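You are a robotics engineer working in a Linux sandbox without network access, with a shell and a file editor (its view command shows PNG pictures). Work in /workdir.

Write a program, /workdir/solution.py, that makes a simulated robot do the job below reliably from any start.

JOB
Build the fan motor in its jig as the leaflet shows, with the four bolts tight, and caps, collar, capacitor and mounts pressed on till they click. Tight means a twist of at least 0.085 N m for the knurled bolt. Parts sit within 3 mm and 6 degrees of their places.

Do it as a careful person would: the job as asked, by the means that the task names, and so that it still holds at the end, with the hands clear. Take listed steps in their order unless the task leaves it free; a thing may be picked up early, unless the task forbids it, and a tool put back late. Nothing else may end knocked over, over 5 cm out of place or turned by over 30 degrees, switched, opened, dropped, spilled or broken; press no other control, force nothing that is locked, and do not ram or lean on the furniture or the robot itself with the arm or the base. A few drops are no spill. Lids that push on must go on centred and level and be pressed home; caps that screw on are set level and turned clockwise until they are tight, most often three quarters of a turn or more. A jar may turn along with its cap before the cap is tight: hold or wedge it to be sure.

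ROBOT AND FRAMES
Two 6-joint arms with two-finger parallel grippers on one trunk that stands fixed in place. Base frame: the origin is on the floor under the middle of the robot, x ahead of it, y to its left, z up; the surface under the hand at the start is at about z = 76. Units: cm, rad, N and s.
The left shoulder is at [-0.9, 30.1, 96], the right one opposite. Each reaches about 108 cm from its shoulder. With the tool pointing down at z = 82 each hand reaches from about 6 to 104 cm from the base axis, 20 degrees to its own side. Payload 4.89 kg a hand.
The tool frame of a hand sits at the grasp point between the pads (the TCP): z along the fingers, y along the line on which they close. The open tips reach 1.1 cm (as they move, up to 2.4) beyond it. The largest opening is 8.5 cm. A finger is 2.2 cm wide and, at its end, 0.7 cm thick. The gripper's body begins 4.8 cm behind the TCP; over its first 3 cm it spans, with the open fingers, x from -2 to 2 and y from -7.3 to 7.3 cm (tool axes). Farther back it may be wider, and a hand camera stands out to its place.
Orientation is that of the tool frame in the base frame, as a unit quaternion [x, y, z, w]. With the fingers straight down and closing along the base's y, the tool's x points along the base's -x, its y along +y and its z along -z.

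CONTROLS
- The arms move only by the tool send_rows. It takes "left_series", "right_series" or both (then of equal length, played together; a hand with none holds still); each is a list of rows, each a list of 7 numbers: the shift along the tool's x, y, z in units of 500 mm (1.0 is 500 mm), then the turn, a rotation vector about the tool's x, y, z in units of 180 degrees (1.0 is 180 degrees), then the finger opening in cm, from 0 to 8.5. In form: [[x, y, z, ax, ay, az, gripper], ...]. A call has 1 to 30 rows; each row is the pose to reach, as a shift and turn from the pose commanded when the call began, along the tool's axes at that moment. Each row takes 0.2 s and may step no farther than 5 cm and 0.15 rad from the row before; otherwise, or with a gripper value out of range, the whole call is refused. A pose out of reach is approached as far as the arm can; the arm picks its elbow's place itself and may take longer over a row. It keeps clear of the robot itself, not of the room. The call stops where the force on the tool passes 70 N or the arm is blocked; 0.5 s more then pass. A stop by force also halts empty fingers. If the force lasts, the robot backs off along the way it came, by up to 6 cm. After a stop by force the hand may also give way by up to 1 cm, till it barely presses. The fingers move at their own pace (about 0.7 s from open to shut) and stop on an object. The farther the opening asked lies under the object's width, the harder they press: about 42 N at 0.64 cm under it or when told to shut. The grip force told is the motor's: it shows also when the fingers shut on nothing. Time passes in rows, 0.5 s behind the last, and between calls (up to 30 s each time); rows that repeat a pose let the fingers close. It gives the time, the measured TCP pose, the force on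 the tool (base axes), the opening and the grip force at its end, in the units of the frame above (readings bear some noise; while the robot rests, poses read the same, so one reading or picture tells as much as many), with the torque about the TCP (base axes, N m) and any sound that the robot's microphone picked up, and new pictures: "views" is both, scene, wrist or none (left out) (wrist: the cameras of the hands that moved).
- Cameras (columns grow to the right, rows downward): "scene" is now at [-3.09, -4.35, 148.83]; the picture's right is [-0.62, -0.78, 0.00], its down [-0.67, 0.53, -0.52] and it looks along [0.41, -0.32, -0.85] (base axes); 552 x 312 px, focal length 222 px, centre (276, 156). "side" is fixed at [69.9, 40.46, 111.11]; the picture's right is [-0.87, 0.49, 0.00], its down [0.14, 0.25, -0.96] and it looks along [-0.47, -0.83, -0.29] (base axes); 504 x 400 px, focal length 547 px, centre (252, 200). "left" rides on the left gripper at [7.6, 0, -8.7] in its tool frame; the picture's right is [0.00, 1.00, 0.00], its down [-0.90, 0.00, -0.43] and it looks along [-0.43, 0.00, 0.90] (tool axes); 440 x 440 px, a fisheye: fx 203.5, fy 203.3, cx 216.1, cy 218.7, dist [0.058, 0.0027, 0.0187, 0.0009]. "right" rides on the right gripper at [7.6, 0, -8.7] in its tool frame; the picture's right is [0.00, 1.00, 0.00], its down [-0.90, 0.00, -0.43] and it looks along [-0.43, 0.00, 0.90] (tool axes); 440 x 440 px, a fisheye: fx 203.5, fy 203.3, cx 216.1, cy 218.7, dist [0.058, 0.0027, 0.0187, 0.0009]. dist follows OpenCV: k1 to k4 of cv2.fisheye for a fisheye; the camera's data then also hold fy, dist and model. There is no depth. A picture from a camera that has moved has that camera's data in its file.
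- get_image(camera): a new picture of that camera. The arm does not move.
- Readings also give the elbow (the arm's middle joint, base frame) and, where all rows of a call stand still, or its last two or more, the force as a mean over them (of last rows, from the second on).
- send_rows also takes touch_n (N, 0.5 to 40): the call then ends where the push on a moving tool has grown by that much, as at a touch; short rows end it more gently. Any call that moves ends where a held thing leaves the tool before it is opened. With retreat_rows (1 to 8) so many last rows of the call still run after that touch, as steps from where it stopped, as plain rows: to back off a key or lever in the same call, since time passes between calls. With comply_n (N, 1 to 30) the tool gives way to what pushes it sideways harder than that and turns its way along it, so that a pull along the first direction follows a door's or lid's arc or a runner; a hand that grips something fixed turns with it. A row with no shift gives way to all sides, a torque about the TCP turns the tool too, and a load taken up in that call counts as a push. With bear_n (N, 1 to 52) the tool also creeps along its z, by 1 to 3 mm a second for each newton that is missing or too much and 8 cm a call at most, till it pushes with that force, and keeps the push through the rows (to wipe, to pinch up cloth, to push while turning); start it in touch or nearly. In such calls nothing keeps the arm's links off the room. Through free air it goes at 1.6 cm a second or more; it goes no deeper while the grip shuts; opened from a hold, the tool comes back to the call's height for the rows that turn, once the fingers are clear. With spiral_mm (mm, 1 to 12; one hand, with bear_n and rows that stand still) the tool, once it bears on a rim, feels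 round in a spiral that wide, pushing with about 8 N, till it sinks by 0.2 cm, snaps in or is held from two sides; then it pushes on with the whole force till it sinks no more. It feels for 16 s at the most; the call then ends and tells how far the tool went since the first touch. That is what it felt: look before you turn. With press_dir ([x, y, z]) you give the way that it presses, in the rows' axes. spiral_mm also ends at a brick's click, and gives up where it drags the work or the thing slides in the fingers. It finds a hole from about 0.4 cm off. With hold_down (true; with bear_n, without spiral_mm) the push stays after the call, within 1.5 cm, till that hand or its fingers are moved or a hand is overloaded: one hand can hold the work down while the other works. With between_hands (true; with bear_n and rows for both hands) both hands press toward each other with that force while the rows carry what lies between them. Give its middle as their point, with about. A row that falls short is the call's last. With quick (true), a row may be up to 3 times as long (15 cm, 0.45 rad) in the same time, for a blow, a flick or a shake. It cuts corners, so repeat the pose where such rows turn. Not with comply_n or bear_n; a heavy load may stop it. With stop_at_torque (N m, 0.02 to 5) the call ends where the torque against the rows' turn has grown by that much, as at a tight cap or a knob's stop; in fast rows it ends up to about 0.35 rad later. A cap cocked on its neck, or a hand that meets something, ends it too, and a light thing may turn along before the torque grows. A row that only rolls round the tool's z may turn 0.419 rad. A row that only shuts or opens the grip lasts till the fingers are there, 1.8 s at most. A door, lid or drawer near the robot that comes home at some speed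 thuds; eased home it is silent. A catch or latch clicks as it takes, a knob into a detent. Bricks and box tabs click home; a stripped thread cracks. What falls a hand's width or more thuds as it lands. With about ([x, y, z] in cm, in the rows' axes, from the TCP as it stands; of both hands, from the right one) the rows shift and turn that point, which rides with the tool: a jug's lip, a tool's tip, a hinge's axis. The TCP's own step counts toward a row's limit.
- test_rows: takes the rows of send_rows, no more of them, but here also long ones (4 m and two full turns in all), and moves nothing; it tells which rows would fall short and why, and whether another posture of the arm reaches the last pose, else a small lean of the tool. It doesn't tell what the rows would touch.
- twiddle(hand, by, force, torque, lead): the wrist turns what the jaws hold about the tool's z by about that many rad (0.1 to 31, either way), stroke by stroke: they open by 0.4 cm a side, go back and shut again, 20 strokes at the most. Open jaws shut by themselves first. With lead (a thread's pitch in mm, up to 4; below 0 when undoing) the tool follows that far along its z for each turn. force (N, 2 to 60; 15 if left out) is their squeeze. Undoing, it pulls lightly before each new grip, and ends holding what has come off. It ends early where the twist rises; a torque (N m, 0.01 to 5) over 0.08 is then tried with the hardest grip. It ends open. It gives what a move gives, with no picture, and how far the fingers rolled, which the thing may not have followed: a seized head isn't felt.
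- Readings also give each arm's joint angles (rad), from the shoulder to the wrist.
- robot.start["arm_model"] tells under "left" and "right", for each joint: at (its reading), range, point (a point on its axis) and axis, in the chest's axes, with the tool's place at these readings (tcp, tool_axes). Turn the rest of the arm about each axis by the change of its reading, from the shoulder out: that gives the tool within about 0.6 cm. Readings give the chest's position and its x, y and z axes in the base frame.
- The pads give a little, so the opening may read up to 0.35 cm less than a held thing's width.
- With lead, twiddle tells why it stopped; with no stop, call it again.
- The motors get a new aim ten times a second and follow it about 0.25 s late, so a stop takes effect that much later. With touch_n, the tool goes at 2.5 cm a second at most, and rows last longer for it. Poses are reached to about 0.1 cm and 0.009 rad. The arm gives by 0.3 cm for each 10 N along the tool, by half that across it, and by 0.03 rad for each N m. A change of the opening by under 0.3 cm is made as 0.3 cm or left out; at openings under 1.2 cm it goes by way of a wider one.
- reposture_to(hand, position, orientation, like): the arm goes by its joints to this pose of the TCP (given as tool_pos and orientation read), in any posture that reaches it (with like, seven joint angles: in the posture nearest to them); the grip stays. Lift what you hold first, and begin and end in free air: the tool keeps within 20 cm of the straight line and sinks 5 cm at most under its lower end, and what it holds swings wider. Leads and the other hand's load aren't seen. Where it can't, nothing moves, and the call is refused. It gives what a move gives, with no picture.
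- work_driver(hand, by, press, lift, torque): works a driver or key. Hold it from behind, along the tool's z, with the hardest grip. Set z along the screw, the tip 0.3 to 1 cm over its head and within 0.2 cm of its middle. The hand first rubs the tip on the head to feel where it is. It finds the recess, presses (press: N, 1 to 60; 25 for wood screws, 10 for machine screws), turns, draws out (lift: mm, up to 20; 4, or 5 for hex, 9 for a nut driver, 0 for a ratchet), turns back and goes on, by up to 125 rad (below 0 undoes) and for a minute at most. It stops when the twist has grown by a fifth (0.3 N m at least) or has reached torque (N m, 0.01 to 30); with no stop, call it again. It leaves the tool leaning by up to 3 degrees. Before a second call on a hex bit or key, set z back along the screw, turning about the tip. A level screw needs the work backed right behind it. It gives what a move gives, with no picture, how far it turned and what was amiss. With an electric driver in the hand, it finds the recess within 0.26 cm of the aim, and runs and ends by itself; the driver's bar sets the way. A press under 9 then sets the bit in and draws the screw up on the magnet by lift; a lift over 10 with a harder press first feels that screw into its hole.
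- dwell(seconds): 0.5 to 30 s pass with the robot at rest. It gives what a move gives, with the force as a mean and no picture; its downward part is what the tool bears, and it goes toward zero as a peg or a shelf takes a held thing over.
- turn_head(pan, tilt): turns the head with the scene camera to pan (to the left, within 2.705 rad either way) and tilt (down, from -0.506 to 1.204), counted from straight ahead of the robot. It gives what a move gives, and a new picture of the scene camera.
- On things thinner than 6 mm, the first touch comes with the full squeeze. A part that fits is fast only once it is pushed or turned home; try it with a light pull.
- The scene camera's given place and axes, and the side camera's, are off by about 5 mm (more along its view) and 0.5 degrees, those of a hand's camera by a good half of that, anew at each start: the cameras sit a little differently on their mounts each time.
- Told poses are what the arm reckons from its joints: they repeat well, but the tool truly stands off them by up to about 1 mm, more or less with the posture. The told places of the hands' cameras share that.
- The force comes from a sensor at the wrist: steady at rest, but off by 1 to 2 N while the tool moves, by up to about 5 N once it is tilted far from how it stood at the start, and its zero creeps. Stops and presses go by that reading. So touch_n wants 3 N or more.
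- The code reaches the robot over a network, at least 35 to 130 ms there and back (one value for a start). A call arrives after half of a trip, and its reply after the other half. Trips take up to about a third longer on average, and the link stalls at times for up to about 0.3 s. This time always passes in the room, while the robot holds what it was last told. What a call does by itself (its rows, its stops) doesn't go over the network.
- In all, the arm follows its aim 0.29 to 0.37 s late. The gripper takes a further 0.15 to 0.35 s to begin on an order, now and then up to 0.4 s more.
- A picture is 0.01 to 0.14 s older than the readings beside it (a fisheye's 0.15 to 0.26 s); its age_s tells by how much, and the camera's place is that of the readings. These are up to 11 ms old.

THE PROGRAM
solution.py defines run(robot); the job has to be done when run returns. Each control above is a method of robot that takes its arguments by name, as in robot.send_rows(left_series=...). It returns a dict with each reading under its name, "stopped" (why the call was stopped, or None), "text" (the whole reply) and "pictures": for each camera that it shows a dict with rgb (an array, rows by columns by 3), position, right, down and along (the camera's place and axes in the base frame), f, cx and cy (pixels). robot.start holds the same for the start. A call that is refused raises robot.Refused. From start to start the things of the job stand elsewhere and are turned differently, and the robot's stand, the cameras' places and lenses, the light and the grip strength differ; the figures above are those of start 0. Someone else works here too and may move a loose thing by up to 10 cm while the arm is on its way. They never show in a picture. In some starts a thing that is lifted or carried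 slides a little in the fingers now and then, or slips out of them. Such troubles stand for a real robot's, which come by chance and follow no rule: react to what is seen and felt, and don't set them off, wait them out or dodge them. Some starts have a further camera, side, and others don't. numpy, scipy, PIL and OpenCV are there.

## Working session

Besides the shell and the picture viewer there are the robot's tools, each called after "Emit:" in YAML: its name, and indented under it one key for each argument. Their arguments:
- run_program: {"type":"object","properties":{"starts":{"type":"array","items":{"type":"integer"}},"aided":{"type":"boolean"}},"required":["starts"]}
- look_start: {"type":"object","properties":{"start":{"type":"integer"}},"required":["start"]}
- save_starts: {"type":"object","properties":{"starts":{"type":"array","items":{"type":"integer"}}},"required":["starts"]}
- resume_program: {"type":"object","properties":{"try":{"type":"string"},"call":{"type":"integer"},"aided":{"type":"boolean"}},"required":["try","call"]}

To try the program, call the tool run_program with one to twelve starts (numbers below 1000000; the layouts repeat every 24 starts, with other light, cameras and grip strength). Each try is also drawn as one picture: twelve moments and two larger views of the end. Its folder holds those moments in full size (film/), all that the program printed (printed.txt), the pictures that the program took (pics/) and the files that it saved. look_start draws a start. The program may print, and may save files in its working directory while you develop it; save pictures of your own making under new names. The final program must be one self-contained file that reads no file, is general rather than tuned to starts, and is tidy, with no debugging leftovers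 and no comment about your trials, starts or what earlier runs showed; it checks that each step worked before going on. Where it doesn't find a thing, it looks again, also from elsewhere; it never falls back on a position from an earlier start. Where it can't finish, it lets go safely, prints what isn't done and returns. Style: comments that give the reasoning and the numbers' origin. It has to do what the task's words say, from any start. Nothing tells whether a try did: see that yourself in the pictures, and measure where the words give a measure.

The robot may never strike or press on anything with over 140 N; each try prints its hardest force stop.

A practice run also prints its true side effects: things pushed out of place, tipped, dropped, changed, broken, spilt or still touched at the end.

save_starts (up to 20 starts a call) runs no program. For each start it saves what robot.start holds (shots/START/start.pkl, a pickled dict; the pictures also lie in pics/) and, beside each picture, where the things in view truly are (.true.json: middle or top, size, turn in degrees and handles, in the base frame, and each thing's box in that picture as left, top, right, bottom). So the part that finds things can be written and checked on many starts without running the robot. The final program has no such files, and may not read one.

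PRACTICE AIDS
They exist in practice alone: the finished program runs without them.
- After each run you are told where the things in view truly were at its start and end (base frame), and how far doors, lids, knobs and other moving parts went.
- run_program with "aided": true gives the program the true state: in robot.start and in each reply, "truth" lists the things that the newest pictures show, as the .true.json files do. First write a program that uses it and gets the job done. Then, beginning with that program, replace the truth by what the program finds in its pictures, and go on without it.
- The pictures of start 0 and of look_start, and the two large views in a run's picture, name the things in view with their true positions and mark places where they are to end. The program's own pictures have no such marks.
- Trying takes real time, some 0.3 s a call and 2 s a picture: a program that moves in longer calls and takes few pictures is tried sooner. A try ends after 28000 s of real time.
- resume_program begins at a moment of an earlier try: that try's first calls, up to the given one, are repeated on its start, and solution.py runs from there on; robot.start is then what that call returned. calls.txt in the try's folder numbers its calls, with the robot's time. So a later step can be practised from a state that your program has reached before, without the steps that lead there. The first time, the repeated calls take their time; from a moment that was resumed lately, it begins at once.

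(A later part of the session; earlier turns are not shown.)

View /workdir/tmp/ends047.png

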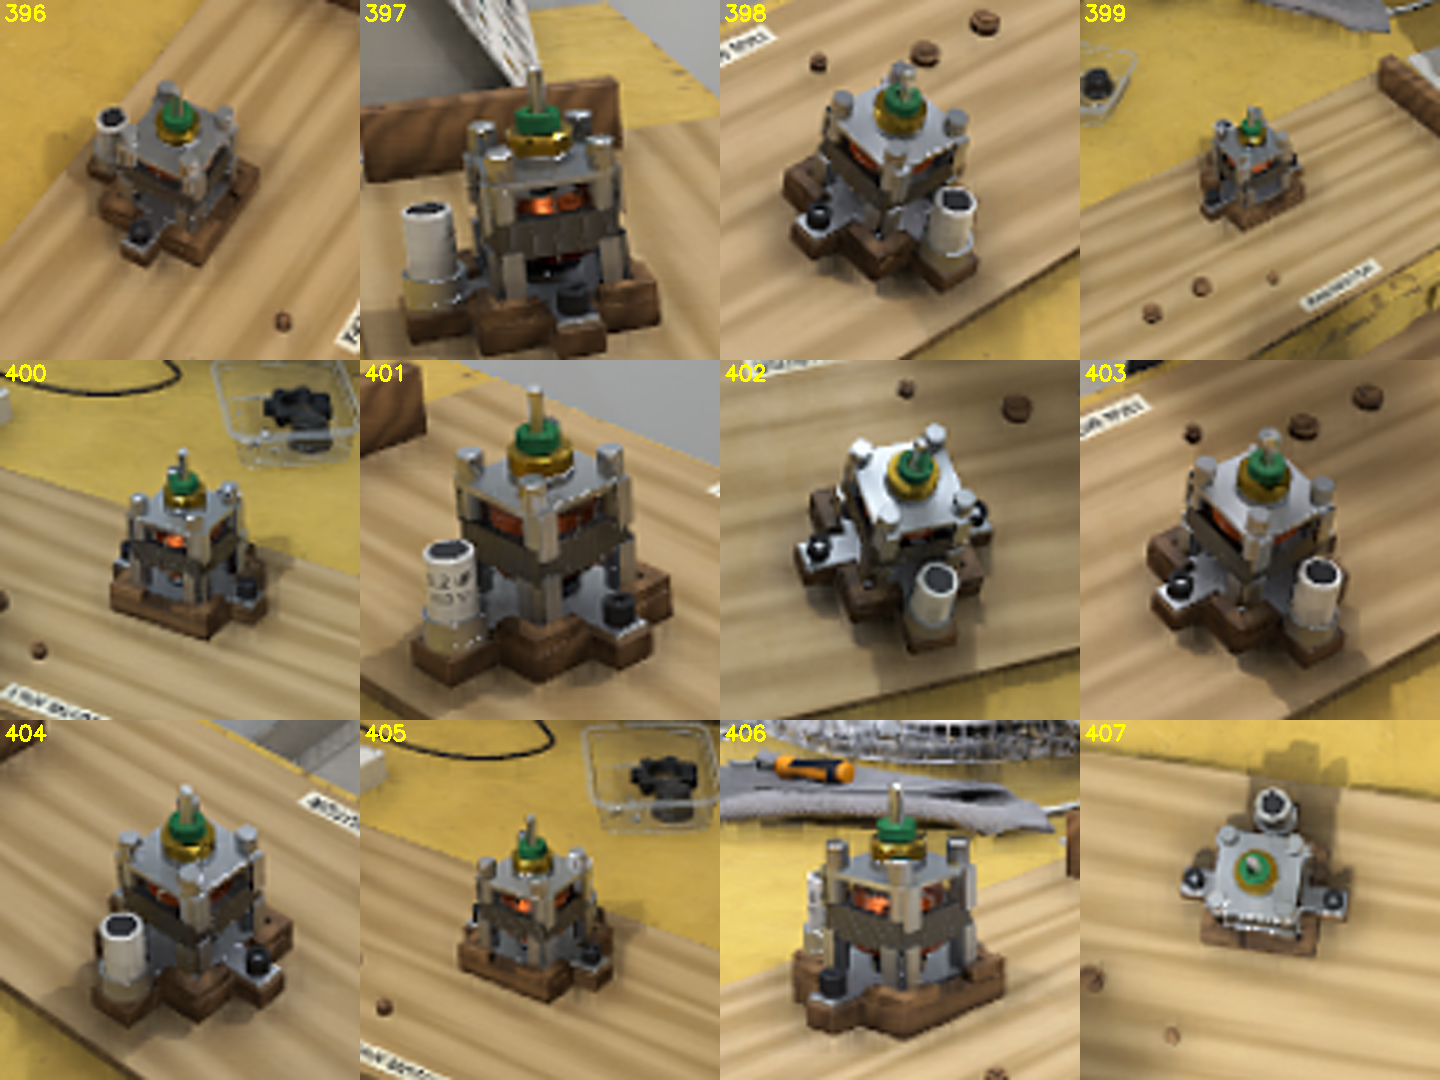

